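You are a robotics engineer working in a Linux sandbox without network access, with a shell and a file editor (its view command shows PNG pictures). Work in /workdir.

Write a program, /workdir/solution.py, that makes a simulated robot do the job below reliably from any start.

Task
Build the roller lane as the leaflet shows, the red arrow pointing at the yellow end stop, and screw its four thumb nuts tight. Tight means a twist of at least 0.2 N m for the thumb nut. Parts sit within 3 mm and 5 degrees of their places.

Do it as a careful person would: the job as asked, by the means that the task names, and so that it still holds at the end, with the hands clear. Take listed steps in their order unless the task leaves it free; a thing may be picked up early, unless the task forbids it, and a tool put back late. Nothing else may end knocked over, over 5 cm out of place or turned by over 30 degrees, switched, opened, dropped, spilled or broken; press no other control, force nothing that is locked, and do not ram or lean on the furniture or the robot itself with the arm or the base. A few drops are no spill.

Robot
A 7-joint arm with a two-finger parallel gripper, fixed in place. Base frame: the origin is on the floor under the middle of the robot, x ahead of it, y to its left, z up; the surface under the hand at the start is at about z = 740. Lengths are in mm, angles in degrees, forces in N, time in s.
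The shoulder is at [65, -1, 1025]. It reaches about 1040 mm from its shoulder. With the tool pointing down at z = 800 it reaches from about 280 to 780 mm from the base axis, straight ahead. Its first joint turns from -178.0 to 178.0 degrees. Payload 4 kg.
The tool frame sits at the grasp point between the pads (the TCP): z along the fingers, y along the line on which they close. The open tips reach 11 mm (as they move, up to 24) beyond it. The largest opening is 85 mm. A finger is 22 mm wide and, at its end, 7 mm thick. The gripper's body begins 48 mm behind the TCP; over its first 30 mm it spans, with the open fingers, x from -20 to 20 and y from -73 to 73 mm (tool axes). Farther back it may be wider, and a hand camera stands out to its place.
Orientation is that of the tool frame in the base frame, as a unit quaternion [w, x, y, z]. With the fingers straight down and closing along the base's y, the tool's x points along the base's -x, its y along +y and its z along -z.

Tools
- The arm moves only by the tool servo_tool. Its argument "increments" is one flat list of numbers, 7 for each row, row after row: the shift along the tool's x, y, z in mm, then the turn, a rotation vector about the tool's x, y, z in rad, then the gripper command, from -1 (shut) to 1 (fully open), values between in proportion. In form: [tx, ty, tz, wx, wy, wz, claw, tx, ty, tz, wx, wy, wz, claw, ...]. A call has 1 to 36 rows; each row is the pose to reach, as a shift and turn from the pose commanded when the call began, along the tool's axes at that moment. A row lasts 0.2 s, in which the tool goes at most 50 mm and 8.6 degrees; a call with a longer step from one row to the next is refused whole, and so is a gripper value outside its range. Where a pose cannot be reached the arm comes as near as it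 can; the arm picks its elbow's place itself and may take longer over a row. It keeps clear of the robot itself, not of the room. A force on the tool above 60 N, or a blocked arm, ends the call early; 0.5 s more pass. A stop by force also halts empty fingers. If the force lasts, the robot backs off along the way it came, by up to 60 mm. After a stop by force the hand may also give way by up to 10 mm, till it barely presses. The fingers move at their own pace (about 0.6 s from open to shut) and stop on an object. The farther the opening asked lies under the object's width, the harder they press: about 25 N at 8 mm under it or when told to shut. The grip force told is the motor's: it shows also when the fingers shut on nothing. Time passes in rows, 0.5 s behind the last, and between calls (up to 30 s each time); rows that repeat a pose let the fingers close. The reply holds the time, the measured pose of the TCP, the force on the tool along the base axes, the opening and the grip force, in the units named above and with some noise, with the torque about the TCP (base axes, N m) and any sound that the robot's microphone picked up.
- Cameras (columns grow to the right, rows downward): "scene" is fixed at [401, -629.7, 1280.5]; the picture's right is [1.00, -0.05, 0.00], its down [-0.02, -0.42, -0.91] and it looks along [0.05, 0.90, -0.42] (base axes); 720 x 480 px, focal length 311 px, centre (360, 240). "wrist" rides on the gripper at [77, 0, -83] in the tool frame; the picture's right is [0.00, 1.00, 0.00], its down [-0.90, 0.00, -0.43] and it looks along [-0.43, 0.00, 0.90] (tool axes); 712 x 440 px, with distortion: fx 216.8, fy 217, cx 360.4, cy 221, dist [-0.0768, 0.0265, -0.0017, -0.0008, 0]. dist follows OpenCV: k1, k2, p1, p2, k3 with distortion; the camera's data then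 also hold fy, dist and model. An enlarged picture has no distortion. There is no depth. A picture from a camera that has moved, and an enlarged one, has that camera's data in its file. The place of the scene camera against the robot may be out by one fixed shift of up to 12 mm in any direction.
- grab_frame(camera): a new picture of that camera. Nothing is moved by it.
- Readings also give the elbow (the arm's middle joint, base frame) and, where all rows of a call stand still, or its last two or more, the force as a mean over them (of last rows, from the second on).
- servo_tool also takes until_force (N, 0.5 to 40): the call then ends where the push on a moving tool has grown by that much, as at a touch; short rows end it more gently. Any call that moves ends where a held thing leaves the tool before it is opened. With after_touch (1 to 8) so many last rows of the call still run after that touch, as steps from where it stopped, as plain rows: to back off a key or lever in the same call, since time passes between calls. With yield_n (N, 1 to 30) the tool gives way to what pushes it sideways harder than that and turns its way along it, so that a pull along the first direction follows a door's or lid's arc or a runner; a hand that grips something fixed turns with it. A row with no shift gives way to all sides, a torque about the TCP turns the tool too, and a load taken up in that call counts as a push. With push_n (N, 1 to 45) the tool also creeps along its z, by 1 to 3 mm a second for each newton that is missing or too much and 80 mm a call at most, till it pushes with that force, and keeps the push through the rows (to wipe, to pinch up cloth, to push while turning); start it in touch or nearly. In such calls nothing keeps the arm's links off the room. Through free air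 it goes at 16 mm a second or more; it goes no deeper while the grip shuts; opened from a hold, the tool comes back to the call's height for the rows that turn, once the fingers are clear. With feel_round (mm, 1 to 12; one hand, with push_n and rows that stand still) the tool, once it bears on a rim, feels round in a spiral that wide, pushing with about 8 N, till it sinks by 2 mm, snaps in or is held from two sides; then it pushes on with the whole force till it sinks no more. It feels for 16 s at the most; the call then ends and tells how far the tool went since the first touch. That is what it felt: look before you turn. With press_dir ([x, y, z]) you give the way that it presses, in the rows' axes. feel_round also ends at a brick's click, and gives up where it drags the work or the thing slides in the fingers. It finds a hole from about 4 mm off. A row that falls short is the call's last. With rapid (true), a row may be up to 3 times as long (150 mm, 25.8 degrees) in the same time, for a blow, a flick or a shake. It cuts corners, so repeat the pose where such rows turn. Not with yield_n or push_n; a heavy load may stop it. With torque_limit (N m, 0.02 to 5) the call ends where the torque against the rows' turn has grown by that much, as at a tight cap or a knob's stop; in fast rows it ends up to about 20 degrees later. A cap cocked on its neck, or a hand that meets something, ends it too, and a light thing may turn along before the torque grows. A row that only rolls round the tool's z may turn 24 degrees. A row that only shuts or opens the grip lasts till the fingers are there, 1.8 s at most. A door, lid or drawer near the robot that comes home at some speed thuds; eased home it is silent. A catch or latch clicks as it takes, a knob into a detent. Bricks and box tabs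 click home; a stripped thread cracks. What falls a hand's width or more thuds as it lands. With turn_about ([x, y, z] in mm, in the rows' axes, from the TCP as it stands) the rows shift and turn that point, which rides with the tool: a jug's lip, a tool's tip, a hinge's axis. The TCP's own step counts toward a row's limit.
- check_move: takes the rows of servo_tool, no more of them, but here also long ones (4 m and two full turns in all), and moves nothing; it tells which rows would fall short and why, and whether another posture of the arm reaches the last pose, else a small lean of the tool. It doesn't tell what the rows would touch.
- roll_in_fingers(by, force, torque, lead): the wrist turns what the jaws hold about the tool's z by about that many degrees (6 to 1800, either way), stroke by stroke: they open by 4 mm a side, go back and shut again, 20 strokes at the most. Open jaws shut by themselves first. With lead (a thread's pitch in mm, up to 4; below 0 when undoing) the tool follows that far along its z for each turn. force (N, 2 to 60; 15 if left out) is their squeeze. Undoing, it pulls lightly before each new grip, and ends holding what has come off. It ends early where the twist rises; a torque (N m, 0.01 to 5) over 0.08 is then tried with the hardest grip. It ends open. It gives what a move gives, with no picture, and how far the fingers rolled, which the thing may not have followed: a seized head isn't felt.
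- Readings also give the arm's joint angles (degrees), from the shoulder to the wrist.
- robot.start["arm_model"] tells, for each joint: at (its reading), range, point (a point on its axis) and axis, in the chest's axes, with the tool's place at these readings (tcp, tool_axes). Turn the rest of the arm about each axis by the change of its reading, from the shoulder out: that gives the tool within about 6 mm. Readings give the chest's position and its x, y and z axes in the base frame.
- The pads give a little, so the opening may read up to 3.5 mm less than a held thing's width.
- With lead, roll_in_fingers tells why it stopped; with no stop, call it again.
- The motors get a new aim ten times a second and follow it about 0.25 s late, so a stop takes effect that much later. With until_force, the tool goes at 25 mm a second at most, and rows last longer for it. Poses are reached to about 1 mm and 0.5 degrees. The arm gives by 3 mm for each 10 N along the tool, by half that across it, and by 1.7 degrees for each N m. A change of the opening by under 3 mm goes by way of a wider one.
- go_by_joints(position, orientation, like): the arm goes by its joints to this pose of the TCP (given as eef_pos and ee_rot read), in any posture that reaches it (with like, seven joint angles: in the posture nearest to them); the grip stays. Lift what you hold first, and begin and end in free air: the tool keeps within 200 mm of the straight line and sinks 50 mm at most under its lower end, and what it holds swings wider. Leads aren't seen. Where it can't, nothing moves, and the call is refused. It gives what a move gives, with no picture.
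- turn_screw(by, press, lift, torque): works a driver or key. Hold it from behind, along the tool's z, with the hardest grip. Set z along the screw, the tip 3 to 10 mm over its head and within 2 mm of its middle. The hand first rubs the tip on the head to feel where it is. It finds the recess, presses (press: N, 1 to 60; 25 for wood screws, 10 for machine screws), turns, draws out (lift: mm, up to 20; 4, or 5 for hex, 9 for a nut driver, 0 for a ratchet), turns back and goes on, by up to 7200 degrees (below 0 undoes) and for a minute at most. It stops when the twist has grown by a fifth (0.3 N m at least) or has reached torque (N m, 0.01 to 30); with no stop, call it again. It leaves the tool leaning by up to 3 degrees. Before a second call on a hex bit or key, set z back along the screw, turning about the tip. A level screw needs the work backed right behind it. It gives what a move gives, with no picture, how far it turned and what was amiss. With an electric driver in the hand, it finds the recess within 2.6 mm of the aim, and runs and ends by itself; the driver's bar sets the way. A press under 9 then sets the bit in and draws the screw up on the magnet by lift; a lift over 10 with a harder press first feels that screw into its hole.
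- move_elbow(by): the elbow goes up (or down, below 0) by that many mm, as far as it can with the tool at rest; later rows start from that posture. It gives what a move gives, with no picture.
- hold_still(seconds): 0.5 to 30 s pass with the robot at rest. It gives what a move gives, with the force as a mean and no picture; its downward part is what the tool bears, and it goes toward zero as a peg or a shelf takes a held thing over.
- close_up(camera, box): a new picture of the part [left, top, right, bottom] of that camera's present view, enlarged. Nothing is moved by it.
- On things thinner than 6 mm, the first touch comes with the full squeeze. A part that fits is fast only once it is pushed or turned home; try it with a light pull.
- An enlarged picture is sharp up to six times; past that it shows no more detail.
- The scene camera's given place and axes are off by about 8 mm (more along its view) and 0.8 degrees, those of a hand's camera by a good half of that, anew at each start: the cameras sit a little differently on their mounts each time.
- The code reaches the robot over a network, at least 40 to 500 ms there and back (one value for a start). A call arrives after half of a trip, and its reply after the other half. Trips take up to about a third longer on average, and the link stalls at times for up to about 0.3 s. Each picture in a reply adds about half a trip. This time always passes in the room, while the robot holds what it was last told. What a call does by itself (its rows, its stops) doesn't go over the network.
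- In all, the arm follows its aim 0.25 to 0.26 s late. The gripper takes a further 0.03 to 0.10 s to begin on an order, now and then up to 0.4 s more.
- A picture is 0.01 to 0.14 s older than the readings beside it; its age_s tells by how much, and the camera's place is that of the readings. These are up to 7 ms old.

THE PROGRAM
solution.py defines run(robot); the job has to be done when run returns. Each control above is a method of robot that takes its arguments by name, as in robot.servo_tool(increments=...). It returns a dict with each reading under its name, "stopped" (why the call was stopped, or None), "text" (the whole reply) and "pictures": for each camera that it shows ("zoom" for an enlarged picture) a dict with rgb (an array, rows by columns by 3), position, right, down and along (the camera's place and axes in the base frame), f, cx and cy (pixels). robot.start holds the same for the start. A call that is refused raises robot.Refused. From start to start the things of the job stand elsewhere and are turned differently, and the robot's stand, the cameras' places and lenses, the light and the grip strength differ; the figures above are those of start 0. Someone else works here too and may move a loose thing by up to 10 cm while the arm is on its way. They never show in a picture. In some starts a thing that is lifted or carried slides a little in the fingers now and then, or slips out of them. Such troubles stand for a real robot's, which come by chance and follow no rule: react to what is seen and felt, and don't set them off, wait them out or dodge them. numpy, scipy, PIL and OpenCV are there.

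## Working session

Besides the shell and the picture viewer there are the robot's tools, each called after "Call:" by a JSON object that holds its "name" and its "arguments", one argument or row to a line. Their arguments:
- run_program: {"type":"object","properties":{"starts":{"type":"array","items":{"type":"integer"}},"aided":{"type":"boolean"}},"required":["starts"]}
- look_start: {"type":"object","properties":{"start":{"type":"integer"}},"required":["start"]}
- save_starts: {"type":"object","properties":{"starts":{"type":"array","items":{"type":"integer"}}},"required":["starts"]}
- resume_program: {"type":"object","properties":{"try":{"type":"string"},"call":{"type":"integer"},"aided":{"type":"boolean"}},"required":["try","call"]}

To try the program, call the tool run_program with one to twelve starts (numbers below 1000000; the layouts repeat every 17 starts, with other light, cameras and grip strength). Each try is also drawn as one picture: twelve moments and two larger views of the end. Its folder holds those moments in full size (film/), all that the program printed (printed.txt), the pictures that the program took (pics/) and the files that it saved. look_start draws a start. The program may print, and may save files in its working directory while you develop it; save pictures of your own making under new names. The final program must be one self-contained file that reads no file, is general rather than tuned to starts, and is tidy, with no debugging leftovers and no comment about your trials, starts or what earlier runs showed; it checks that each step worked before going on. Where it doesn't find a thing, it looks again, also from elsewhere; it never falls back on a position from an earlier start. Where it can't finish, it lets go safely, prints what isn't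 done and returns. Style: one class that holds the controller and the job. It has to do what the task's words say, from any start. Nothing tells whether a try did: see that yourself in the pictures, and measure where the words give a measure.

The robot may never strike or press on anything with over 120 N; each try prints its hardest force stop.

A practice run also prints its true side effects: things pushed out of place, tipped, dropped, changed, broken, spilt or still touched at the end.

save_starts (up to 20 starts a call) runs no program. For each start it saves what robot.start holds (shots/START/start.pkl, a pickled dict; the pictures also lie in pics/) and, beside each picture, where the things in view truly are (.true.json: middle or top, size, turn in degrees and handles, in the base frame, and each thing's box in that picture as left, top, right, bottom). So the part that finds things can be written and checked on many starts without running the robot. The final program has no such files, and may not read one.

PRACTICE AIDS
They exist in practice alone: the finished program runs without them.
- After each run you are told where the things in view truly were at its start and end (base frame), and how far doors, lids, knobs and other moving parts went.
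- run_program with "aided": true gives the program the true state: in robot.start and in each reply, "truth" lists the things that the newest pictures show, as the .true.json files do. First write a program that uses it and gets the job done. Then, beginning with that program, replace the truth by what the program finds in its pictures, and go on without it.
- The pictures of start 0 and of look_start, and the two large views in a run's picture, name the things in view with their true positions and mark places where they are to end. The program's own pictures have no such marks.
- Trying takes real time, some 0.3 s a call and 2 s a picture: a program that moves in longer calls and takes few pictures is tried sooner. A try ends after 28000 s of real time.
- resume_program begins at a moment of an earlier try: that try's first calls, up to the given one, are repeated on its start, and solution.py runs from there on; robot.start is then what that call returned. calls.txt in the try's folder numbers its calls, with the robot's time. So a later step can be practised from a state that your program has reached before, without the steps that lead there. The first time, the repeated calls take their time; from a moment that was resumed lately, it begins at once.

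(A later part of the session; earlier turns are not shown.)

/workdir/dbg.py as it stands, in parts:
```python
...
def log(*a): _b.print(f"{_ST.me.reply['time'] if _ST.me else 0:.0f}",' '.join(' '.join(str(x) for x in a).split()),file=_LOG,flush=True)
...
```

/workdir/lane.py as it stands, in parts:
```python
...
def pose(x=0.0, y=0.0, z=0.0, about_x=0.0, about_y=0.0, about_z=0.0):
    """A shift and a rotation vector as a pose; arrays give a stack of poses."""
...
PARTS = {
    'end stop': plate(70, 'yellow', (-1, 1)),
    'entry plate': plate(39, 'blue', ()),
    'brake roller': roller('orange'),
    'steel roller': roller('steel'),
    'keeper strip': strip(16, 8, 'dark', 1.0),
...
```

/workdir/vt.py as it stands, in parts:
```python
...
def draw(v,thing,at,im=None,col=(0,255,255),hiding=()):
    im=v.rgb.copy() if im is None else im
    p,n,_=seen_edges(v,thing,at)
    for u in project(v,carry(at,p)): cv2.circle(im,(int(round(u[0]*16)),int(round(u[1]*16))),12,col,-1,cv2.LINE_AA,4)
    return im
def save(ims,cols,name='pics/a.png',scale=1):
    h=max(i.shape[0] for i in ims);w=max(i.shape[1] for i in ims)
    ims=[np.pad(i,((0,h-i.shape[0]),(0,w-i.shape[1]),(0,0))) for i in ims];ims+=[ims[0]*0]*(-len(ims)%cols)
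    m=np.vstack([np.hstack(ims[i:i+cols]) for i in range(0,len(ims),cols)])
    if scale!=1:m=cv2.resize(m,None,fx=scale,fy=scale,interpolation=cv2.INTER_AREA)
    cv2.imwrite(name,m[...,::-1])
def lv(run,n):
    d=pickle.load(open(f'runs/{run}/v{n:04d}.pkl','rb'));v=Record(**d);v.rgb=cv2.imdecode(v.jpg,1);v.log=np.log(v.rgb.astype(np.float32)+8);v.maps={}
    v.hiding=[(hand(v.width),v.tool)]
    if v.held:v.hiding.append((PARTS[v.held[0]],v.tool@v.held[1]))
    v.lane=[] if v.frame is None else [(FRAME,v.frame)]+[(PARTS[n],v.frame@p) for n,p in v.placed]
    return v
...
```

Call:
{"name": "run_program", "arguments": {
  "starts": [0,5,6,7,8,9,10,11,12,13,14,15],
  "aided": true
}}

```text
start 0: the simulator could not run this start; take another

start 5: the program ran to its end; ended at 442 s after 275 calls; force stops 0; side effects: none; picture: runs/011_start5/film.png
truly, at the start (base frame, mm): lane frame middle [464.0, 252.0, 787.0], turned -45.0 degrees; steel roller middle [711.0, 66.0, 760.0], turned 57.0 degrees; steel roller middle [595.0, -130.0, 754.0], turned -134.0 degrees; brake roller middle [658.0, -19.0, 760.0], turned 57.0 degrees; steel roller middle [765.0, 150.0, 760.0], turned 57.0 degrees; steel roller middle [684.0, 24.0, 760.0], turned 57.0 degrees; brake roller middle [738.0, 108.0, 760.0], turned 57.0 degrees; end stop middle [159.0, 615.0, 775.0], turned -37.0 degrees; entry plate middle [894.0, -58.0, 759.0], turned -49.0 degrees; spacer middle [6.0, 512.0, 751.0], turned 104.0 degrees; spacer middle [514.0, 451.0, 751.0], turned 35.0 degrees; keeper strip middle [301.0, 444.0, 756.0], turned 45.0 degrees; guide rail middle [207.0, 485.0, 758.0], turned 44.0 degrees; spacer middle [549.0, 341.0, 751.0], turned -49.0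 degrees; spacer middle [664.0, 258.0, 751.0], turned -157.0 degrees; keeper strip middle [267.0, 478.0, 756.0], turned 45.0 degrees
truly, at the end (base frame, mm): lane frame middle [464.0, 252.0, 787.0], turned -45.0 degrees; steel roller middle [383.0, 334.0, 772.0], turned 135.0 degrees; steel roller middle [595.0, -130.0, 754.0], turned -134.0 degrees; brake roller middle [448.0, 269.0, 772.0], turned 135.0 degrees; steel roller middle [481.0, 237.0, 772.0], turned 135.0 degrees; steel roller middle [416.0, 302.0, 772.0], turned 135.0 degrees; brake roller middle [546.0, 171.0, 772.0], turned 135.0 degrees; end stop middle [584.0, 137.0, 782.0], turned -45.0 degrees; entry plate middle [345.0, 370.0, 764.0], turned 135.0 degrees; spacer middle [6.0, 512.0, 751.0], turned 104.0 degrees; spacer middle [514.0, 451.0, 751.0], turned 35.0 degrees; keeper strip middle [301.0, 444.0, 756.0], turned 45.0 degrees; guide rail middle [207.0, 485.0, 758.0], turned 44.0 degrees; spacer middle [549.0, 341.0, 751.0], turned -49.0 degrees; spacer middle [664.0, 258.0, 751.0], turned -157.0 degrees; keeper strip middle [267.0, 478.0, 756.0], turned 45.0 degrees
342 the steel roller is not where it was seen
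366 the fingers did not get the steel roller
377 the steel roller is not where it was seen
386 the steel roller is not where it was seen
399 the steel roller is not where it was seen
409 the steel roller is not where it was seen
421 the steel roller is not where it was seen
436 the steel roller is not where it was seen
438 Stopped: the steel roller could not be fitted. Not done: steel roller, keeper strip, keeper strip, spacer, spacer, spacer, spacer, guide rail, guide rail, thumb nut, thumb nut, thumb nut, thumb nut.

start 6: the simulator could not run this start; take another

start 7: the simulator could not run this start; take another

start 8: the program crashed; ended at 1461 s after 613 calls; force stops 0; side effects: none; picture: runs/011_start8/film.png
truly, at the start (base frame, mm): lane frame middle [358.0, 332.0, 787.0], turned -45.0 degrees; steel roller middle [658.0, 78.0, 760.0], turned 46.0 degrees; steel roller middle [553.0, -29.0, 760.0], turned 46.0 degrees; brake roller middle [588.0, 6.0, 760.0], turned 46.0 degrees; steel roller middle [849.0, 225.0, 754.0], turned 56.0 degrees; steel roller middle [623.0, 42.0, 760.0], turned 46.0 degrees; brake roller middle [693.0, 113.0, 760.0], turned 46.0 degrees; end stop middle [0.0, 590.0, 775.0], turned -48.0 degrees; entry plate middle [733.0, -25.0, 759.0], turned 141.0 degrees; spacer middle [527.0, 441.0, 751.0], turned -36.0 degrees; spacer middle [140.0, 388.0, 751.0], turned -135.0 degrees; keeper strip middle [204.0, 507.0, 756.0], turned 46.0 degrees; guide rail middle [188.0, 646.0, 758.0], turned 37.0 degrees; spacer middle [528.0, 352.0, 751.0], turned 70.0 degrees; spacer middle [32.0, 476.0, 751.0], turned 55.0 degrees; keeper strip middle [169.0, 541.0, 756.0], turned 46.0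 degrees
truly, at the end (base frame, mm): lane frame middle [358.0, 332.0, 787.0], turned -45.0 degrees; steel roller middle [376.0, 318.0, 772.0], turned 135.0 degrees; steel roller middle [278.0, 415.0, 772.0], turned 135.0 degrees; brake roller middle [439.0, 251.0, 772.0], turned 135.0 degrees; steel roller middle [406.0, 284.0, 772.0], turned -45.0 degrees; steel roller middle [310.0, 383.0, 772.0], turned 135.0 degrees; brake roller middle [343.0, 349.0, 772.0], turned 135.0 degrees; end stop middle [478.0, 215.0, 780.0], turned -45.0 degrees; entry plate middle [240.0, 451.0, 764.0], turned 135.0 degrees; spacer middle [405.0, 176.0, 799.0], turned -51.0 degrees; keeper strip middle [414.0, 388.0, 784.0], turned 135.0 degrees; guide rail middle [413.0, 388.0, 816.0], turned 135.0 degrees; spacer middle [202.0, 378.0, 799.0], turned 116.0 degrees; spacer middle [515.0, 287.0, 799.0], turned 39.0 degrees; keeper strip middle [304.0, 277.0, 784.0], turned 135.0 degrees; guide rail middle [303.0, 278.0, 816.0], turned -45.0 degrees
Traceback (most recent call last):
  File "solution.py", line 1231, in run
    try: me.build()
         ~~~~~~~~^^
  File "solution.py", line 1131, in build
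    self.fit(name, place)
    ~~~~~~~~^^^^^^^^^^^^^
  File "solution.py", line 1113, in fit
    self.screw(place)
    ~~~~~~~~~~^^^^^^^
  File "solution.py", line 1226, in screw
    log('  screw call',_ST.n);super().screw(p);log('  screwed',s.reply.get('fingers rolled'),s.reply['stopped'])
                              ~~~~~~~~~~~~~^^^
  File "solution.py", line 1070, in screw
    wind(115)
    ~~~~^^^^^
  File "solution.py", line 1063, in wind
    return self.send([from_polar(azimuth, radius, height - sink * k / count,
           ~~~~~~~~~^^^^^^^^^^^^^^^^^^^^^^^^^^^^^^^^^^^^^^^^^^^^^^^^^^^^^^^^
  File "solution.py", line 1189, in send
    try: r=super().send(poses,*a,**k);return r
           ~~~~~~~~~~~~^^^^^^^^^^^^^^
  File "solution.py", line 541, in send
    self.read(self.robot.servo_tool(increments=rows.ravel().tolist(), **guards))
              ~~~~~~~~~~~~~~~~~~~~~^^^^^^^^^^^^^^^^^^^^^^^^^^^^^^^^^^^^^^^^^^^^
  File "solution.py", line 1169, in g
    o=f(**kw);_ST.n+=1
Refused: row 1 steps farther than a row can; nothing moved

start 9: the simulator could not run this start; take another

start 10: the simulator could not run this start; take another

start 11: the simulator could not run this start; take another

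start 12: the program did not end by itself; ended at 55 s after 48 calls; force stops 0; side effects: none; picture: runs/011_start12/film.png
truly, at the start (base frame, mm): lane frame middle [361.0, 382.0, 787.0], turned -46.0 degrees; steel roller middle [651.0, 183.0, 760.0], turned 50.0 degrees; steel roller middle [554.0, 69.0, 760.0], turned 50.0 degrees; brake roller middle [586.0, 107.0, 760.0], turned 50.0 degrees; steel roller middle [716.0, 259.0, 760.0], turned 50.0 degrees; steel roller middle [619.0, 145.0, 760.0], turned 50.0 degrees; brake roller middle [683.0, 221.0, 760.0], turned 50.0 degrees; end stop middle [-80.0, 693.0, 775.0], turned -69.0 degrees; entry plate middle [797.0, 34.0, 759.0], turned -84.0 degrees; spacer middle [-31.0, 499.0, 751.0], turned 2.0 degrees; spacer middle [159.0, 418.0, 751.0], turned -95.0 degrees; keeper strip middle [197.0, 548.0, 756.0], turned 42.0 degrees; guide rail middle [130.0, 623.0, 758.0], turned 42.0 degrees; spacer middle [202.0, 324.0, 751.0], turned 125.0 degrees; spacer middle [368.0, 213.0, 751.0], turned -48.0 degrees; keeper strip middle [165.0, 584.0, 756.0], turned 42.0 degrees
truly, at the end (base frame, mm): lane frame middle [361.0, 382.0, 787.0], turned -46.0 degrees; steel roller middle [651.0, 183.0, 760.0], turned 50.0 degrees; steel roller middle [554.0, 69.0, 760.0], turned 50.0 degrees; brake roller middle [586.0, 107.0, 760.0], turned 50.0 degrees; steel roller middle [716.0, 259.0, 760.0], turned 50.0 degrees; steel roller middle [619.0, 145.0, 760.0], turned 50.0 degrees; brake roller middle [683.0, 221.0, 760.0], turned 50.0 degrees; end stop middle [-80.0, 693.0, 775.0], turned -69.0 degrees; entry plate middle [797.0, 34.0, 759.0], turned -84.0 degrees; spacer middle [-31.0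, 499.0, 751.0], turned 2.0 degrees; spacer middle [159.0, 418.0, 751.0], turned -95.0 degrees; keeper strip middle [197.0, 548.0, 756.0], turned 42.0 degrees; guide rail middle [130.0, 623.0, 758.0], turned 42.0 degrees; spacer middle [202.0, 324.0, 751.0], turned 125.0 degrees; spacer middle [368.0, 213.0, 751.0], turned -48.0 degrees; keeper strip middle [165.0, 584.0, 756.0], turned 42.0 degrees

start 13: the program crashed; ended at 1397 s after 770 calls; force stops 0; side effects: none; picture: runs/011_start13/film.png
truly, at the start (base frame, mm): lane frame middle [357.0, 352.0, 787.0], turned -43.0 degrees; steel roller middle [579.0, 151.0, 760.0], turned 48.0 degrees; steel roller middle [479.0, 39.0, 760.0], turned 48.0 degrees; brake roller middle [512.0, 76.0, 760.0], turned 48.0 degrees; steel roller middle [646.0, 225.0, 760.0], turned 48.0 degrees; steel roller middle [546.0, 114.0, 760.0], turned 48.0 degrees; brake roller middle [612.0, 188.0, 760.0], turned 48.0 degrees; end stop middle [-50.0, 701.0, 775.0], turned -99.0 degrees; entry plate middle [731.0, 56.0, 759.0], turned 179.0 degrees; spacer middle [53.0, 426.0, 751.0], turned 108.0 degrees; spacer middle [160.0, 327.0, 751.0], turned 124.0 degrees; keeper strip middle [195.0, 560.0, 756.0], turned 38.0 degrees; guide rail middle [133.0, 639.0, 758.0], turned 38.0 degrees; spacer middle [381.0, 527.0, 751.0], turned -159.0 degrees; spacer middle [483.0, 401.0, 751.0], turned 150.0 degrees; keeper strip middle [165.0, 598.0, 756.0], turned 38.0 degrees
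truly, at the end (base frame, mm): lane frame middle [357.0, 352.0, 787.0], turned -43.0 degrees; steel roller middle [375.0, 337.0, 772.0], turned 137.0 degrees; steel roller middle [408.0, 307.0, 772.0], turned 137.0 degrees; brake roller middle [340.0, 368.0, 772.0], turned 138.0 degrees; steel roller middle [272.0, 430.0, 772.0], turned 137.0 degrees; steel roller middle [306.0, 398.0, 772.0], turned 138.0 degrees; brake roller middle [442.0, 273.0, 772.0], turned 137.0 degrees; end stop middle [480.0, 239.0, 780.0], turned 137.0 degrees; entry plate middle [233.0, 466.0, 764.0], turned 138.0 degrees; spacer middle [515.0, 313.0, 799.0], turned 95.0 degrees; spacer middle [304.0, 507.0, 799.0], turned 111.0 degrees; keeper strip middle [410.0, 410.0, 784.0], turned 137.0 degrees; guide rail middle [409.0, 410.0, 816.0], turned 137.0 degrees; spacer middle [410.0, 198.0, 799.0], turned 157.0 degrees; spacer middle [198.0, 392.0, 799.0], turned 167.0 degrees; keeper strip middle [303.0, 295.0, 784.0], turned 137.0 degrees
177 the entry plate does not go in
301 the steel roller is not where it was seen
Traceback (most recent call last):
  File "solution.py", line 1231, in run
    try: me.build()
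         ~~~~~~~~^^
  File "solution.py", line 1131, in build
    self.fit(name, place)
    ~~~~~~~~^^^^^^^^^^^^^
  File "solution.py", line 1113, in fit
    self.screw(place)
    ~~~~~~~~~~^^^^^^^
  File "solution.py", line 1226, in screw
    log('  screw call',_ST.n);super().screw(p);log('  screwed',s.reply.get('fingers rolled'),s.reply['stopped'])
                              ~~~~~~~~~~~~~^^^
  File "solution.py", line 1077, in screw
    wind(60)
    ~~~~^^^^
  File "solution.py", line 1063, in wind
    return self.send([from_polar(azimuth, radius, height - sink * k / count,
           ~~~~~~~~~^^^^^^^^^^^^^^^^^^^^^^^^^^^^^^^^^^^^^^^^^^^^^^^^^^^^^^^^
  File "solution.py", line 1189, in send
    try: r=super().send(poses,*a,**k);return r
           ~~~~~~~~~~~~^^^^^^^^^^^^^^
  File "solution.py", line 541, in send
    self.read(self.robot.servo_tool(increments=rows.ravel().tolist(), **guards))
              ~~~~~~~~~~~~~~~~~~~~~^^^^^^^^^^^^^^^^^^^^^^^^^^^^^^^^^^^^^^^^^^^^
  File "solution.py", line 1169, in g
    o=f(**kw);_ST.n+=1
Refused: row 1 steps farther than a row can; nothing moved

start 14: the simulator could not run this start; take another

start 15: the simulator could not run this start; take another
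```

```bash
cd /workdir; free -m; cat /sys/fs/cgroup/memory.max /sys/fs/cgroup/memory.peak /sys/fs/cgroup/memory.events 2>/dev/null; df -h /workdir | tail -1; ls -d runs/011*; for d in runs/011*; do echo $d $(ls $d | wc -l) $(stat -c %y $d/log.txt 2>/dev/null | cut -c12-19); tail -1 $d/log.txt 2>/dev/null | cut -c1-150; done; cat tab.txt | cut -c1-200 | head -40
```

```text
               total        used        free      shared  buff/cache   available
Mem:            3984         342        3596          13         269        3642
Swap:              0           0           0
/dev/vda        252G  2.8G   79G   4% /
runs/011_start0
runs/011_start10
runs/011_start11
runs/011_start12
runs/011_start13
runs/011_start14
runs/011_start15
runs/011_start5
runs/011_start6
runs/011_start7
runs/011_start8
runs/011_start9
runs/011_start0 31 05:41:51
64 calibrate True 0.7046621753761394 [-0.2 2.8 -4.3 0.1 0.3 -0.1] [ 0.87 -0.33 1.27] [534.7 309.3 739.6 0. 0. -62.3] ([535.0, 309.0, 787.0], -62.0)
runs/011_start10 31 05:38:39
58 calibrate True 0.7428201562578804 [ 2. -3.3 3.7 0.2 0.3 0. ] [ 0.86 -0.55 1.61] [470.4 -52.8 739.2 0. 0. -89.2] ([471.0, -53.0, 787.0], -89.0)
runs/011_start11 31 05:48:28
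71 calibrate True 0.6986216493574119 [-1.6 -2. 2. 0.7 0. 0.2] [ 0.46 -0.39 1.03] [358.2 358.3 739.7 0. 0. -45. ] ([358.0, 358.0, 787.0], -45.0)
runs/011_start12 34 05:38:32
55 calibrate True 0.7547306834346618 [ 1.9 1.5 3.5 0.3 -0.2 0.7] [0.6 0.01 0.96] [361.6 382. 739.7 0. 0. -45.9] ([361.0, 382.0, 787.0], -46.0)
runs/011_start13 145 06:31:53
1397 Traceback (most recent call last): File "solution.py", line 1231, in run try: me.build() ~~~~~~~~^^ File "solution.py", line 1131, in build self.
runs/011_start14 31 05:48:31
77 calibrate True 0.7073842920691166 [ 0.8 3.7 -9.4 0.3 -0. -0. ] [-0.72 -0.06 0.75] [ 453. -118.2 739.9 -0. -0. -91. ] ([453.0, -118.0, 787.0], -91.0
runs/011_start15 31 05:41:57
66 calibrate True 0.7553420111012684 [ 0.7 -0.9 -7.1 0. 0.4 -0. ] [ 0.75 -0.15 1.21] [457.5 5.5 739.7 0. 0. -88.3] ([457.0, 6.0, 787.0], -88.0)
runs/011_start5 102 05:56:56
442 mv 10 [ 432.2 146.6 1000. ] miss [-0. -1.2 0. -0. 0.2 0.1] True F [0.3, 0.2, 0.2] [0.01, 0.03, -0.02] w 70.3 [26 15 6 98 -2 67 2]
runs/011_start6 31 05:41:48
65 calibrate True 0.712015378954339 [-0.2 3. 3.1 0.4 0. 0.1] [-0.7 0.11 1.01] [477. 367.2 739.5 0. 0. -44.4] ([477.0, 367.0, 787.0], -44.0)
runs/011_start7 31 05:42:09
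86 calibrate True 0.721036405154664 [-2.1 1.8 4. -0.2 -0.1 -0.2] [-0.57 0.04 0.56] [391.3 371.5 740.1 0. 0. -46.8] ([391.0, 371.0, 787.0], -47.0)
runs/011_start8 132 06:23:54
1460 Traceback (most recent call last): File "solution.py", line 1231, in run try: me.build() ~~~~~~~~^^ File "solution.py", line 1131, in build self.
runs/011_start9 31 05:48:29
70 calibrate True 0.7040308123185383 [ 0.8 2. 4. 0.2 0.6 -0.1] [ 0.35 -0.52 1.02] [ 481.2 -151.3 739.5 0. 0. -87.8] ([481.0, -151.0, 787.0], -88.0)
== start 0 eef [175.9, 455.5, 990.8] [0.0, 0.0, 1.0, 0.0] scene [ 401.  -629.7 1280.5] [ 0.0451  0.9043 -0.4245] 311.1 (480, 720, 3) wrist 216.8 (440, 712, 3) [-0.0768  0.0265 -0.0017 -0.0008  0.    ]
    brake roller [698.0, 42.0, 760.0] [28.0, 170.0, 28.0] 43.0 0 699 []
    brake roller [809.0, 143.0, 760.0] [28.0, 170.0, 28.0] 43.0 0 822 []
    end stop [97.0, 635.0, 775.0] [22.0, 170.0, 70.0] 117.0 0 642 []
    entry plate [880.0, -67.0, 759.0] [22.0, 170.0, 39.0] -140.0 0 883 []
    guide rail [260.0, 585.0, 758.0] [310.0, 22.0, 12.0] 41.0 0 640 []
    keeper strip [295.0, 546.0, 756.0] [310.0, 16.0, 8.0] 41.0 0 621 []
    keeper strip [326.0, 510.0, 756.0] [310.0, 16.0, 8.0] 41.0 0 605 []
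    lane frame [535.0, 309.0, 787.0] [368.0, 172.0, 95.0] -62.0 0 618 []
    spacer [207.0, 356.0, 751.0] [16.0, 16.0, 22.0] 175.0 0 412 []
    spacer [368.0, 161.0, 751.0] [16.0, 16.0, 22.0] 170.0 0 402 []
    spacer [371.0, 213.0, 751.0] [16.0, 16.0, 22.0] 6.0 0 428 []
    spacer [467.0, 58.0, 751.0] [16.0, 16.0, 22.0] -49.0 0 471 []
    steel roller [661.0, 8.0, 760.0] [28.0, 170.0, 28.0] 43.0 0 661 []
    steel roller [735.0, 76.0, 760.0] [28.0, 170.0, 28.0] 43.0 0 739 []
    steel roller [772.0, 110.0, 760.0] [28.0, 170.0, 28.0] 43.0 0 780 []
    steel roller [845.0, 177.0, 760.0] [28.0, 170.0, 28.0] 43.0 0 863 []
== start 1 eef [407.7, 241.7, 1097.2] [0.0, 0.0, 1.0, 0.0] scene [  58.6 -636.6 1434.2] [ 0.3829  0.5969 -0.7051] 310.4 (480, 720, 3) wrist 216.8 (440, 712, 3) [-0.0768  0.0265 -0.0017 -0.0008  0.    
    brake roller [479.0, -366.0, 760.0] [28.0, 170.0, 28.0] -15.0 0 603 []
    brake roller [624.0, -404.0, 760.0] [28.0, 170.0, 28.0] -15.0 0 743 []
    end stop [428.0, 517.0, 775.0] [22.0, 170.0, 70.0] 124.0 0 671 []
    entry plate [528.0, -582.0, 759.0] [22.0, 170.0, 39.0] 57.0 0 786 []
    guide rail [466.0, 280.0, 758.0] [310.0, 22.0, 12.0] 3.0 0 544 []
    keeper strip [468.0, 228.0, 756.0] [310.0, 16.0, 8.0] 3.0 0 521 []
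    keeper strip [470.0, 180.0, 756.0] [310.0, 16.0, 8.0] 3.0 0 503 []
    lane frame [518.0, -65.0, 787.0] [368.0, 172.0, 95.0] 88.0 0 522 []
    spacer [280.0, -93.0, 751.0] [16.0, 16.0, 22.0] 113.0 0 295 []
    spacer [283.0, 63.0, 751.0] [16.0, 16.0, 22.0] -82.0 0 290 []
    spacer [385.0, 76.0, 751.0] [16.0, 16.0, 22.0] -116.0 0 392 []
    spacer [393.0, 34.0, 751.0] [16.0, 16.0, 22.0] -50.0 0 394 []
    steel roller [431.0, -353.0, 760.0] [28.0, 170.0, 28.0] -15.0 0 557 []
    steel roller [527.0, -379.0, 760.0] [28.0, 170.0, 28.0] -15.0 0 649 []
    steel roller [576.0, -391.0, 760.0] [28.0, 170.0, 28.0] -15.0 0 696 []
    steel roller [672.0, -416.0, 760.0] [28.0, 170.0, 28.0] -15.0 0 790 []
== start 2 eef [441.1, -129.7, 1051.2] [0.0, 0.001, 1.0, 0.0] scene [  65.  -645.8 1273.8] [ 0.668   0.1842 -0.721 ] 288.6 (480, 720, 3) wrist 216.8 (440, 712, 3) [-0.0768  0.0265 -0.0017 -0.0008  0. 
    brake roller [391.0, -520.0, 760.0] [28.0, 170.0, 28.0] 1.0 0 651 []
    brake roller [540.0, -518.0, 760.0] [28.0, 170.0, 28.0] 1.0 0 748 []
    end stop [469.0, 321.0, 775.0] [22.0, 170.0, 70.0] -59.0 0 568 []
    entry plate [363.0, -716.0, 759.0] [22.0, 170.0, 39.0] 48.0 0 803 []
    guide rail [530.0, 172.0, 758.0] [310.0, 22.0, 12.0] -2.0 0 557 []
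```

```bash
cd /workdir && cat > lg.sh <<'EOF'
#!/bin/sh
# lg.sh RUN FROM TO [mv] : condensed log
if [ -n "$4" ]; then P='^$'; else P=' mv \| load '; fi
awk -v a=${2:-0} -v b=${3:-99999} '$1>=a && $1<=b' /workdir/runs/$1/log.txt | grep -v "$P" | sed 's/stopped in row \([0-9]*\).*/stop\1/; s/TRUE-off/T/; s/frame_in_place/fip/; s/\[ /[/g' | cut -c1-${W:-150}
EOF
chmod +x lg.sh; ./lg.sh 011_start5 0 140; ./lg.sh 011_start5 330 440 | grep -v PICK
```

```text
9 swing [-46. 33. -83. 83. 33. 92. 145.] [-0. -7. -2. 119. -1. 37. 1.]
59 calibrate True 0.6999930911519759 [1.2 2. 5. -0.1 0.2 -0.4] [-0.65 -0.35 1.08] [464.2 252.5 739.6 0. 0. -44.9] ([464.0, 252.0, 787.0], -45.0)
59 parts 4 {'end': [[158, 617]], 'ent': [[895, -57]], 'bra': [[745, 107], [661, -19]], 'ste': [[688, 24], [766, 151], [712, 67], [461, 72]], 'kee': [[
59 PICK end stop call 48
63 swing [46. 39. 43. 93. -46. 73. -45.] [20. 34. 0. 92. -22. 61. -65.]
68 locate [52] 0.76 0.88 [159.4 615.2 739.6 53.2] moved [-0.3 -1.9 0. -0.4] T [-0.4 0.2 0.4] tilt 0
68 plan (180, 0, 0) 1
70 locate [52, 54] 0.74 0.82 [159.4 615.1 739.6 53.2] moved [-0.1 -0. 0. -0. ] T [-0.3 0.3 0.4] tilt 0
84 fip 60 True 0.70 [0.4 -0.4 0. ]
86 hold 62 0.75 seen [-0.3 -0.4 0.7] T [0.2 0. -0.6] tilt 0 w 5.8
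99 lowered [0] [0.8 0.1 -0.1 0. 0.1 0.1] 6s
106 seen 74 True 0.74 [1.3 -0.1 0.3 -0. -0.5 0.1] T [1.3 -0.3 0.4] tilt 0
106 PICK entry plate call 74
110 locate [76] 0.61 0.74 [894.6 -57.2 739.6 41.2] moved [-0.5 -0.5 0. 0.4] T [-1. -0.2 -0.1] tilt 0
110 plan (180, 30, 8) 25
112 locate [76, 78] 0.61 0.84 [894.3 -57.5 739.6 41. ] moved [-0.4 -0. 0. -0.2] T [-0.6 -0.1 -0.1] tilt 0
127 fip 84 True 0.71 [-0.5 0.1 0.1]
129 hold 86 0.60 seen [-1.8 0.4 -0.3] APPLIED T [-2.2 -0.1 2.8] tilt 0 w 5.7
138 lowered [0] [-0.7 0.3 2.5 0. 0.2 -0. ] 6s
330 lowered [0] [-0.6 -0.2 0.2 0. 0.2 -0. ] 4s
337 seen 208 True 0.64 [1.1 0. -1.9 -0. -1.5 -0.2] T [0.9 0.2 0.4] tilt 0
342 locate [210] 0.22 0.03 [454.8 96.6 753.6 121.8] moved [23. -10.5 0. -5.8] T [105.6 -96.1 18.4] tilt 0
342 PRINT the steel roller is not where it was seen
344 search steel roller [460.54 72.01]
347 parts 213 {'ste': [[551, 139]]}
347 truth [([383.0, 334.0, 772.0], 135.0, 0), ([595.0, -130.0, 754.0], -134.0, 0), ([481.0, 237.0, 772.0], 135.0, 0), ([416.0, 302.0, 772.0], 135.0, 0
353 locate [217] 0.56 0.41 [568. 154.8 759.6 43.5] moved [22.6 -0.9 0. -1.6] T [-6.5 119.5 12.4] tilt 0
353 plan (180, 0, -16) 190
356 locate [217, 219] 0.41 0.45 [564.5 158.9 753.6 45.1] moved [0.3 5.3 -6. 1.6] T [-3.6 114.3 18.4] tilt 0
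363 ! servo_tool stop4
366 PRINT the fingers did not get the steel roller
368 search steel roller [551.4 139.45]
371 parts 229 {'ste': [[547, 134]]}
371 truth [([383.0, 334.0, 772.0], 135.0, 0), ([595.0, -130.0, 754.0], -134.0, 0), ([481.0, 237.0, 772.0], 135.0, 0), ([416.0, 302.0, 772.0], 135.0, 0
377 locate [233] 0.36 0.49 [554.3 142. 759.6 45.4] moved [10.4 0.5 6. -0.5] T [16.2 119. 12.4] tilt 0
377 PRINT the steel roller is not where it was seen
379 search steel roller [547.47 134.15]
381 parts 236 {'ste': [[558, -93]]}
381 truth [([383.0, 334.0, 772.0], 135.0, 0), ([595.0, -130.0, 754.0], -134.0, 0), ([481.0, 237.0, 772.0], 135.0, 0), ([416.0, 302.0, 772.0], 135.0, 0
386 locate [240] 0.23 0.05 [566.7 -110.8 753.6 135.3] moved [-18.1 6.9 0. -0.8] T [-33.7 -6.2 0.4] tilt 0
386 PRINT the steel roller is not where it was seen
389 search steel roller [558.4 -93.21]
391 parts 243 {'ste': [[323, 565]]}
391 truth [([383.0, 334.0, 772.0], 135.0, 0), ([595.0, -130.0, 754.0], -134.0, 0), ([481.0, 237.0, 772.0], 135.0, 0), ([416.0, 302.0, 772.0], 135.0, 0
399 locate [247] 0.31 -0.26 [322.4 554.6 759.6 38.6] moved [-7.9 -6.8 6. -6.1]
399 PRINT the steel roller is not where it was seen
401 search steel roller [323.17 564.97]
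403 parts 250 {'ste': [[84, 494]]}
403 truth [([383.0, 334.0, 772.0], 135.0, 0), ([595.0, -130.0, 754.0], -134.0, 0), ([481.0, 237.0, 772.0], 135.0, 0), ([416.0, 302.0, 772.0], 135.0, 0
409 locate [254] 0.20 -0.17 [74.7 499.4 759.6 22.8] moved [-6.3 9.3 6. -4.1]
409 PRINT the steel roller is not where it was seen
411 search steel roller [84.46 493.96]
415 parts 257 {'ste': [[257, 317]]}
415 truth [([383.0, 334.0, 772.0], 135.0, 0), ([595.0, -130.0, 754.0], -134.0, 0), ([481.0, 237.0, 772.0], 135.0, 0), ([416.0, 302.0, 772.0], 135.0, 0
421 locate [261] 0.22 -0.36 [271.6 310.8 753.6 119.2] moved [-12.1 -10. -6. 1.4] T [-34.2 -108.5 18.4] tilt 0
421 PRINT the steel roller is not where it was seen
423 search steel roller [257.12 316.88]
427 parts 264 {'ste': []}
427 truth [([383.0, 334.0, 772.0], 135.0, 0), ([595.0, -130.0, 754.0], -134.0, 0), ([481.0, 237.0, 772.0], 135.0, 0), ([416.0, 302.0, 772.0], 135.0, 0
430 parts 268 {'ste': [[351, 115]]}
430 truth [([383.0, 334.0, 772.0], 135.0, 0), ([595.0, -130.0, 754.0], -134.0, 0), ([481.0, 237.0, 772.0], 135.0, 0), ([416.0, 302.0, 772.0], 135.0, 0
436 locate [272] 0.20 0.01 [340.7 92.7 753.6 87.8] moved [-22.1 9.6 -6. -1.2]
436 PRINT the steel roller is not where it was seen
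438 PRINT Stopped: the steel roller could not be fitted. Not done: steel roller, keeper strip, keeper strip, spacer, spacer, spacer, spacer, guide rai
```

```bash
cd /workdir && W=125 ./lg.sh 011_start8 | grep -v 'locate\|PICK\|plan\|fip.*True\|swing' | head -150
```

```text
118 calibrate True 0.7346347804514937 [2.9 -0.7 -2.3 0.3 0.3 0.2] [-0.53 0.72 1.16] [357.9 332.4 739.6 0. 0. -45. ] ([358.0, 
118 parts 4 {'end': [[0, 591]], 'ent': [[732, -24]], 'bra': [[591, 4], [697, 112]], 'ste': [[626, 46], [848, 227], [662, 82],
180 hold 62 0.74 seen [-0. -0.8 0.9] T [0.8 0.1 -1. ] tilt 0 w 5.8
191 lowered [0] [0.9 -0.5 0. -0.3 0.1 -0. ] 6s
199 seen 71 True 0.76 [2. -0.4 0.4 0. -0.5 0.2] T [1.8 -0.4 0.4] tilt 0
227 hold 83 0.73 seen [-0.1 0.7 0.6] T [0.4 0.1 0. ] tilt 0 w 6.1
238 lowered [0] [0.6 -0.2 -0.1 -0. -0.1 0.1] 6s
247 seen 92 True 0.80 [0.5 -0.1 -0.4 0. -0.2 0.1] T [0.6 -0.3 -0.1] tilt 0
275 hold 104 0.67 seen [-0.2 1.1 0.2] T [1.5 -0.1 0.2] tilt 0 w 27.6
284 lowered [0] [-0.5 0.8 0.5 -0. 0.3 0.2] 5s
293 seen 113 True 0.73 [1. -0.6 -1.3 0. -1.3 0.1] T [1.2 -0.7 0.4] tilt 0
319 hold 125 0.67 seen [-0.5 0.8 0.3] T [0.5 0.1 -0.9] tilt 7 w 27.9
331 lowered [0] [0.4 0.2 0. 0.2 0.5 0.2] 5s
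340 seen 135 True 0.71 [-0.7 0.1 -2.5 0. -0.5 0.1] T [-0.3 0.1 0.4] tilt 0
367 hold 147 0.61 seen [1.6 1. 1.1] APPLIED T [2. -0.3 0.4] tilt 0 w 27.7
376 lowered [0] [-1. 0.2 0.1 -0.1 0.8 -0.1] 5s
385 seen 156 True 0.69 [1.2 0. -0.2 0. -1.2 0.1] T [2. -0.1 0.4] tilt 0
413 hold 168 0.64 seen [-0.5 1.9 -0.2] APPLIED T [1.2 0. -0.5] tilt 0 w 27.4
423 lowered [0] [-0.4 -0.1 -1.8 -0.1 -0.1 -0. ] 6s
430 seen 177 True 0.68 [1.5 0.1 -1. 0. -0.6 0.1] T [1.9 0.7 0.4] tilt 0
458 hold 190 0.64 seen [-0.2 1.4 0.4] T [1.3 0.3 -0.7] tilt 1 w 27.5
468 lowered [0] [-1.3 0.3 0.1 -0.4 0.3 -0. ] 5s
476 seen 199 True 0.66 [2. 0.5 -0.7 0. -0.8 0. ] T [2.6 0. 0.4] tilt 0
504 hold 211 0.65 seen [-1.2 -0.5 -0.3] T [0.1 -0.3 -0.7] tilt 8 w 28.2
513 lowered [0] [-0.1 -0.3 -0.2 0.2 0.1 -0. ] 5s
522 seen 220 True 0.69 [0.2 0.3 -3.1 0. -0.3 -0.1] T [-1. 0.1 0.4] tilt 0
544 measure_frame 229 0.68 [-0. 0.5 0. ] [358.3 332.8 -44.9] ([358.0, 332.0, 787.0], -45.0)
572 hold 241 0.75 seen [0.6 1.4 -1. ] APPLIED T [-0.3 -0.2 -0.8] tilt 0 w 16.0
582 lowered [49.] [-0.7 0.2 49.1 0. -0. 0.1] 4s
586 jiggle 34.0 1.3
597 lowered [34.] [-0.1 -0.2 34. 0. -0. 0. ] 15s
603 lowered [0] [0.3 0. -1.4 0. -0. 0. ] 6s
610 seen 258 True 0.76 [0.4 0.3 0.6 0. 0.4 0. ] T [-0.2 -0.3 0.4] tilt 0
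642 hold 272 0.72 seen [0.6 1. -1.6] APPLIED T [-0.4 -0.1 -1.1] tilt 0 w 16.0
651 jiggle 49.0 1.3
661 lowered [49.] [0.3 -0.2 49. -0. -0.4 -0.1] 14s
661 ! servo_tool stop6
665 jiggle 34.0 1.3
676 lowered [34.] [-0.2 -0. 34.1 -0. 0.1 0. ] 15s
682 lowered [0] [0.3 0. -1.7 -0.1 -0.7 0. ] 6s
690 seen 291 True 0.69 [0.3 0.5 -0.1 0. 0.2 0.2] T [0.3 -0.5 0.4] tilt 0
707 measure_frame 300 0.66 [-0. 0.2 0. ] [358.4 333. -44.9] ([358.0, 332.0, 787.0], -45.0)
737 hold 314 0.57 seen [-0.5 -0.2 -0. ] T [0.2 0.3 -0.7] tilt 0 w 15.9
744 ! servo_tool stop6
749 jiggle 43.0 1.3
763 lowered [0] [0.2 -0.4 -0.1 -0.2 -0.3 0.1] 19s
771 seen 328 True 0.75 [0.4 0.1 1.3 0. 0. 0. ] T [-0. -0.2 0.4] tilt 0
796 hold 340 0.69 seen [-0.5 -0.2 -0. ] T [0.6 0.2 -0.4] tilt 0 w 15.7
801 ! servo_tool stop6
805 jiggle 43.2 1.3
819 lowered [0] [0.2 -0.9 -0.2 0.2 0. -0.3] 18s
827 seen 352 True 0.76 [0.3 0.1 1.4 0. 0. 0. ] T [0.4 -0.1 0.4] tilt 0
851 hold 364 0.67 seen [-0.2 0.1 -0. ] T [0.2 0.3 -1.1] tilt 0 w 15.3
867 lowered [0] [-0.3 -0.5 0. -0.1 0. -0.1] 7s
875 seen 376 True 0.81 [0.2 0.6 1.7 0. 0. 0. ] T [0.4 -0.5 0.4] tilt 0
905 hold 391 0.65 seen [-0.2 -0.2 0. ] T [0.5 -0.5 -0.8] tilt 0 w 15.5
916 lowered [0] [-0.5 -0.6 0. 0.1 -0.1 -0.1] 7s
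924 seen 400 True 0.80 [0.2 0.2 1.6 0. 0. 0. ] T [0. -1.1 0.4] tilt 0
954 hold 413 0.76 seen [0.3 0.8 -0.3] T [-0.2 0.1 -0.1] tilt 0 w 22.1
962 lowered [19.] [-0.1 0.9 19.9 -0.1 0.3 -0.4] 4s
962 ! servo_tool stop7
966 jiggle 4.4 1.3
977 lowered [4.] [-0.2 0.3 4.2 0.2 0.1 -0.1] 15s
977 ! servo_tool stop4
981 lowered [0] [-0.2 0.5 -0. -0. -0. -0.1] 4s
989 seen 429 True 0.73 [-0.2 0.1 -0.6 -0. -0.2 -0.1] T [-0.2 -0.5 0.4] tilt 0
1016 hold 441 0.65 seen [-0. -0.1 0.5] w 22.4
1024 lowered [19.] [0.1 -0.2 19.2 -0. -0.1 -0.1] 4s
1024 ! servo_tool stop6
1028 jiggle 5.2 1.3
1040 lowered [4.] [0.2 -0.4 3.9 -0.1 0.1 0. ] 16s
1040 ! servo_tool stop4
1044 lowered [0] [0.2 -0.3 -0. -0.1 -0.1 -0.1] 4s
1051 seen 457 True 0.73 [-0.2 0. -1.2 -0. -0.5 -0.1]
1068 measure_frame 466 0.70 [0.1 0.3 0. ] [358.7 333.1 -44.9] ([358.0, 332.0, 787.0], -45.0)
1099 hold 480 0.71 seen [-0.7 0.1 -0. ] w 26.9
1104 ! servo_tool stop6
1107 jiggle 9.4 1.3
1118 lowered [6.] [-1.5 -0.2 5.5 0.3 0.5 -0. ] 15s
1120 screw call 488
1270 ! servo_tool stop6
1278 ! roll_in_fingers the twist at the wrist rose to the torque asked for []
1291 screwed 1.0 the twist at the wrist rose to the torque asked for
1297 seen 551 True 0.72 [0.4 -0.7 0.7 0. 0. 0. ]
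1323 hold 563 0.70 seen [-0.8 -0.8 0. ] w 27.1
1328 ! servo_tool stop6
1332 jiggle 8.8 1.3
1343 lowered [6.] [0.1 -1.2 5.3 -0.1 0.1 -0. ] 15s
1345 screw call 571
1460 Traceback (most recent call last): File "solution.py", line 1231, in run try: me.build() ~~~~~~~~^^ File "solution.py", 
```

```bash
cd /workdir && W=170 ./lg.sh 011_start8 1430 1461 mv | grep -v Trace; echo; W=125 ./lg.sh 011_start13 0 320| grep -v 'locate\|PICK\|fip.*True\|swing'; W=125 ./lg.sh 011_start13 320 | grep 'APPL\|jiggle\|PRINT\|screw\|False\|LOST';  W=170 ./lg.sh 011_start13 1385 1400 mv | grep -v Trace
```

```text
1431 mv 11 [515.1 287.5 850.6] miss [-0.2 1. 0. -0.2 -0.2 -0.1] True F [0.3, -0.9, 0.6] [-0.01, -0.01, 0.01] w 36.9 [2 59 -65 82 55 73 76]
1433 mv 1 [515.1 287.5 850.6] miss [0.2 1. -0.1 -0.1 -0.2 0.1] True F [-0.6, -0.4, -0.1] [0.01, 0.02, 0.01] w 36.9 [2 59 -65 82 55 73 76]
1434 mv 1 [515.1 287.5 850.6] miss [0.3 -0.3 0. -0. 0.4 0.1] True F [0.2, -0.7, -0.4] [0.02, -0.01, 0.02] w 36.9 [1 60 -65 82 54 74 77]
1441 mv 11 [515.1 287.5 850. ] miss [1.2 0.5 -0.1 -0.1 0.1 0.1] True F [-2.2, -4.7, -0.5] [-0.04, -0.01, 0.0] w 26.1 [64 55 63 85 -50 72 -78]
1448 mv 11 [515.1 287.5 850.6] miss [0.2 1. 0.3 0.2 -0.3 -0.3] True F [0.1, 0.3, -0.2] [-0.01, -0.02, -0.01] w 37.7 [2 59 -65 81 55 74 77]
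1450 mv 1 [515.1 287.5 850.6] miss [-0.2 0.7 -0.3 0.2 -0.1 0.1] True F [0.8, -0.7, 0.2] [0.01, 0.04, 0.02] w 37.7 [2 59 -65 81 54 74 77]
1451 mv 1 [515.1 287.5 850.6] miss [0.5 0.3 -0.2 -0.3 0.1 0.1] True F [-0.5, 0.4, -0.3] [0.02, 0.01, -0.03] w 37.7 [1 59 -65 82 54 73 76]
1457 mv 11 [515.1 287.5 850. ] miss [1.9 0.4 0.5 -0.1 0.1 0.1] True F [0.4, -4.3, 0.0] [0.02, -0.02, 0.01] w 26.8 [65 56 65 85 -51 73 -77]
1460 mv 11 [515.1 287.5 850.6] miss [-0.9 -1.7 1.1 0.1 0.3 -129.4] None F [0.2, -0.6, 0.3] [0.01, 0.02, 0.01] w 37.2 [65 56 65 84 -51 73 -78]

55 calibrate True 0.7471508352875746 [0.3 -0.7 0.5 0.4 -0.3 -0.1] [-0.91 0.34 1.22] [356.6 352.1 739.6 0. 0. -42.7] ([357.0, 
55 parts 4 {'end': [[-50, 701]], 'ent': [[730, 56]], 'bra': [[514, 73], [616, 187]], 'ste': [[581, 155], [549, 114], [649, 23
68 plan (180, 0, 8) 10
86 hold 62 0.78 seen [-0.3 -1.4 0.7] T [1.1 -0. -0.9] tilt 0 w 6.2
96 lowered [0] [0.4 0. -0.8 -0.1 0. -0. ] 5s
102 seen 72 True 0.78 [0.6 -0.1 0.7 0. -0.3 0. ] T [0.6 0.1 0.4] tilt 0
106 plan (180, 0, 0) 3
126 hold 86 0.75 seen [0.7 -1.8 0.1] APPLIED T [0.2 0.5 4.9] tilt 0 w 6.2
130 ! servo_tool stop14
136 jiggle 4.9 1.3
143 ! servo_tool stop4
146 jiggle 5.2 1.9
153 ! servo_tool stop3
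156 jiggle 4.8 2.6
163 ! servo_tool stop4
166 jiggle 4.7 3.4
173 ! servo_tool stop4
177 PRINT the entry plate does not go in
184 ! servo_tool stop10
192 plan (180, 0, 0) 3
209 hold 120 0.76 seen [-0.3 1.3 1.2] APPLIED T [0.7 -0.5 -0.7] tilt 0 w 6.2
219 lowered [0] [0.1 0.7 -0.9 0.1 -0.7 0.3] 5s
225 seen 131 True 0.79 [0.3 0.4 -0.6 0. -0.3 0.4] T [1.3 0.5 -0.1] tilt 0
230 plan (0, 0, 0) 2
247 hold 144 0.74 seen [-0.5 0.1 0.3] T [0.7 -0. -0.6] tilt 0 w 27.8
256 lowered [0] [0.1 0.1 -0.3 -0. 0. 0.1] 4s
263 seen 154 True 0.77 [-0.6 -0.1 -2.6 0. -0.2 0.3] T [0.4 -0. 0.4] tilt 0
267 plan (0, 0, 0) 11
283 hold 166 0.71 seen [-0. 0.3 0.6] T [0.5 0.1 -0.8] tilt 0 w 27.5
291 lowered [0] [0.5 0.8 0.2 -0.2 0.2 -0.1] 5s
297 seen 175 True 0.75 [-1.2 -1.1 -2.6 0. -0.4 0. ] T [0.5 -0.7 0.4] tilt 0
301 PRINT the steel roller is not where it was seen
305 plan (0, 0, 0) 2
499 jiggle 34.0 1.3
511 jiggle 31.5 1.3
564 jiggle 34.0 1.3
777 jiggle 22.9 1.3
834 jiggle 19.0 1.3
901 jiggle 9.9 1.3
912 screw call 547
1060 screwed 17.0 the twist at the wrist rose to the torque asked for
1092 screw call 631
1236 screwed 11.0 the twist at the wrist rose to the torque asked for
1268 screw call 711
1385 mv 11 [198.6 391.5 849.9] miss [0.7 0.2 0. 0. 0.1 0.4] True F [0.6, -2.6, 2.4] [0.05, -0.04, -0.03] w 26.8 [112 44 66 110 -48 59 -69]
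1390 mv 11 [198.6 391.5 850.6] miss [-0.1 0.1 0.3 -0.2 0.3 -0.3] True F [-0.3, -0.1, -0.1] [-0.03, 0.0, 0.01] w 36.8 [28 53 -73 107 57 66 63]
1391 mv 1 [198.6 391.5 850.6] miss [0.1 -0.7 0.7 0.1 -0.2 -0.1] True F [1.2, -0.1, -0.8] [0.0, 0.02, -0.01] w 36.8 [28 53 -73 107 57 66 63]
1393 ! servo_tool stop6
1395 mv 11 [198.6 391.5 849.9] miss [-0.1 -0.3 1.4 0.3 -0.3 -129.6] False F [0.6, -1.7, 0.8] [-0.05, 0.02, -0.1] w 26.1 [71 29 2 109 -2 42 17]
1397 mv 3 [198.6 391.5 850.6] miss [0.1 0.3 2.1 0.3 0.4 45.3] None F [-0.6, -1.0, -0.2] [0.01, -0.01, 0.03] w 37.0 [71 29 2 109 -2 42 17]
```

```bash
cd /workdir && cat > a9.py <<'EOF'
from vt import *
ims=[]
for r,n in [('011_start13',86),('011_start13',120),('011_start13',62),('011_start8',147)]:
    v=lv(r,n);v.hiding=v.hiding[:1];ims.append(draw(v,PARTS[v.held[0]],v.tool@v.held[1]))
for r,n,T in [('011_start5',217,pose(568,154.8,759.6,about_z=43.5)),('011_start5',240,pose(566.7,-110.8,753.6,about_z=135.3))]:
    v=lv(r,n);ims.append(draw(v,PARTS['steel roller'],T))
save(ims,2)
EOF
python a9.py
```

```text
(no output)
```

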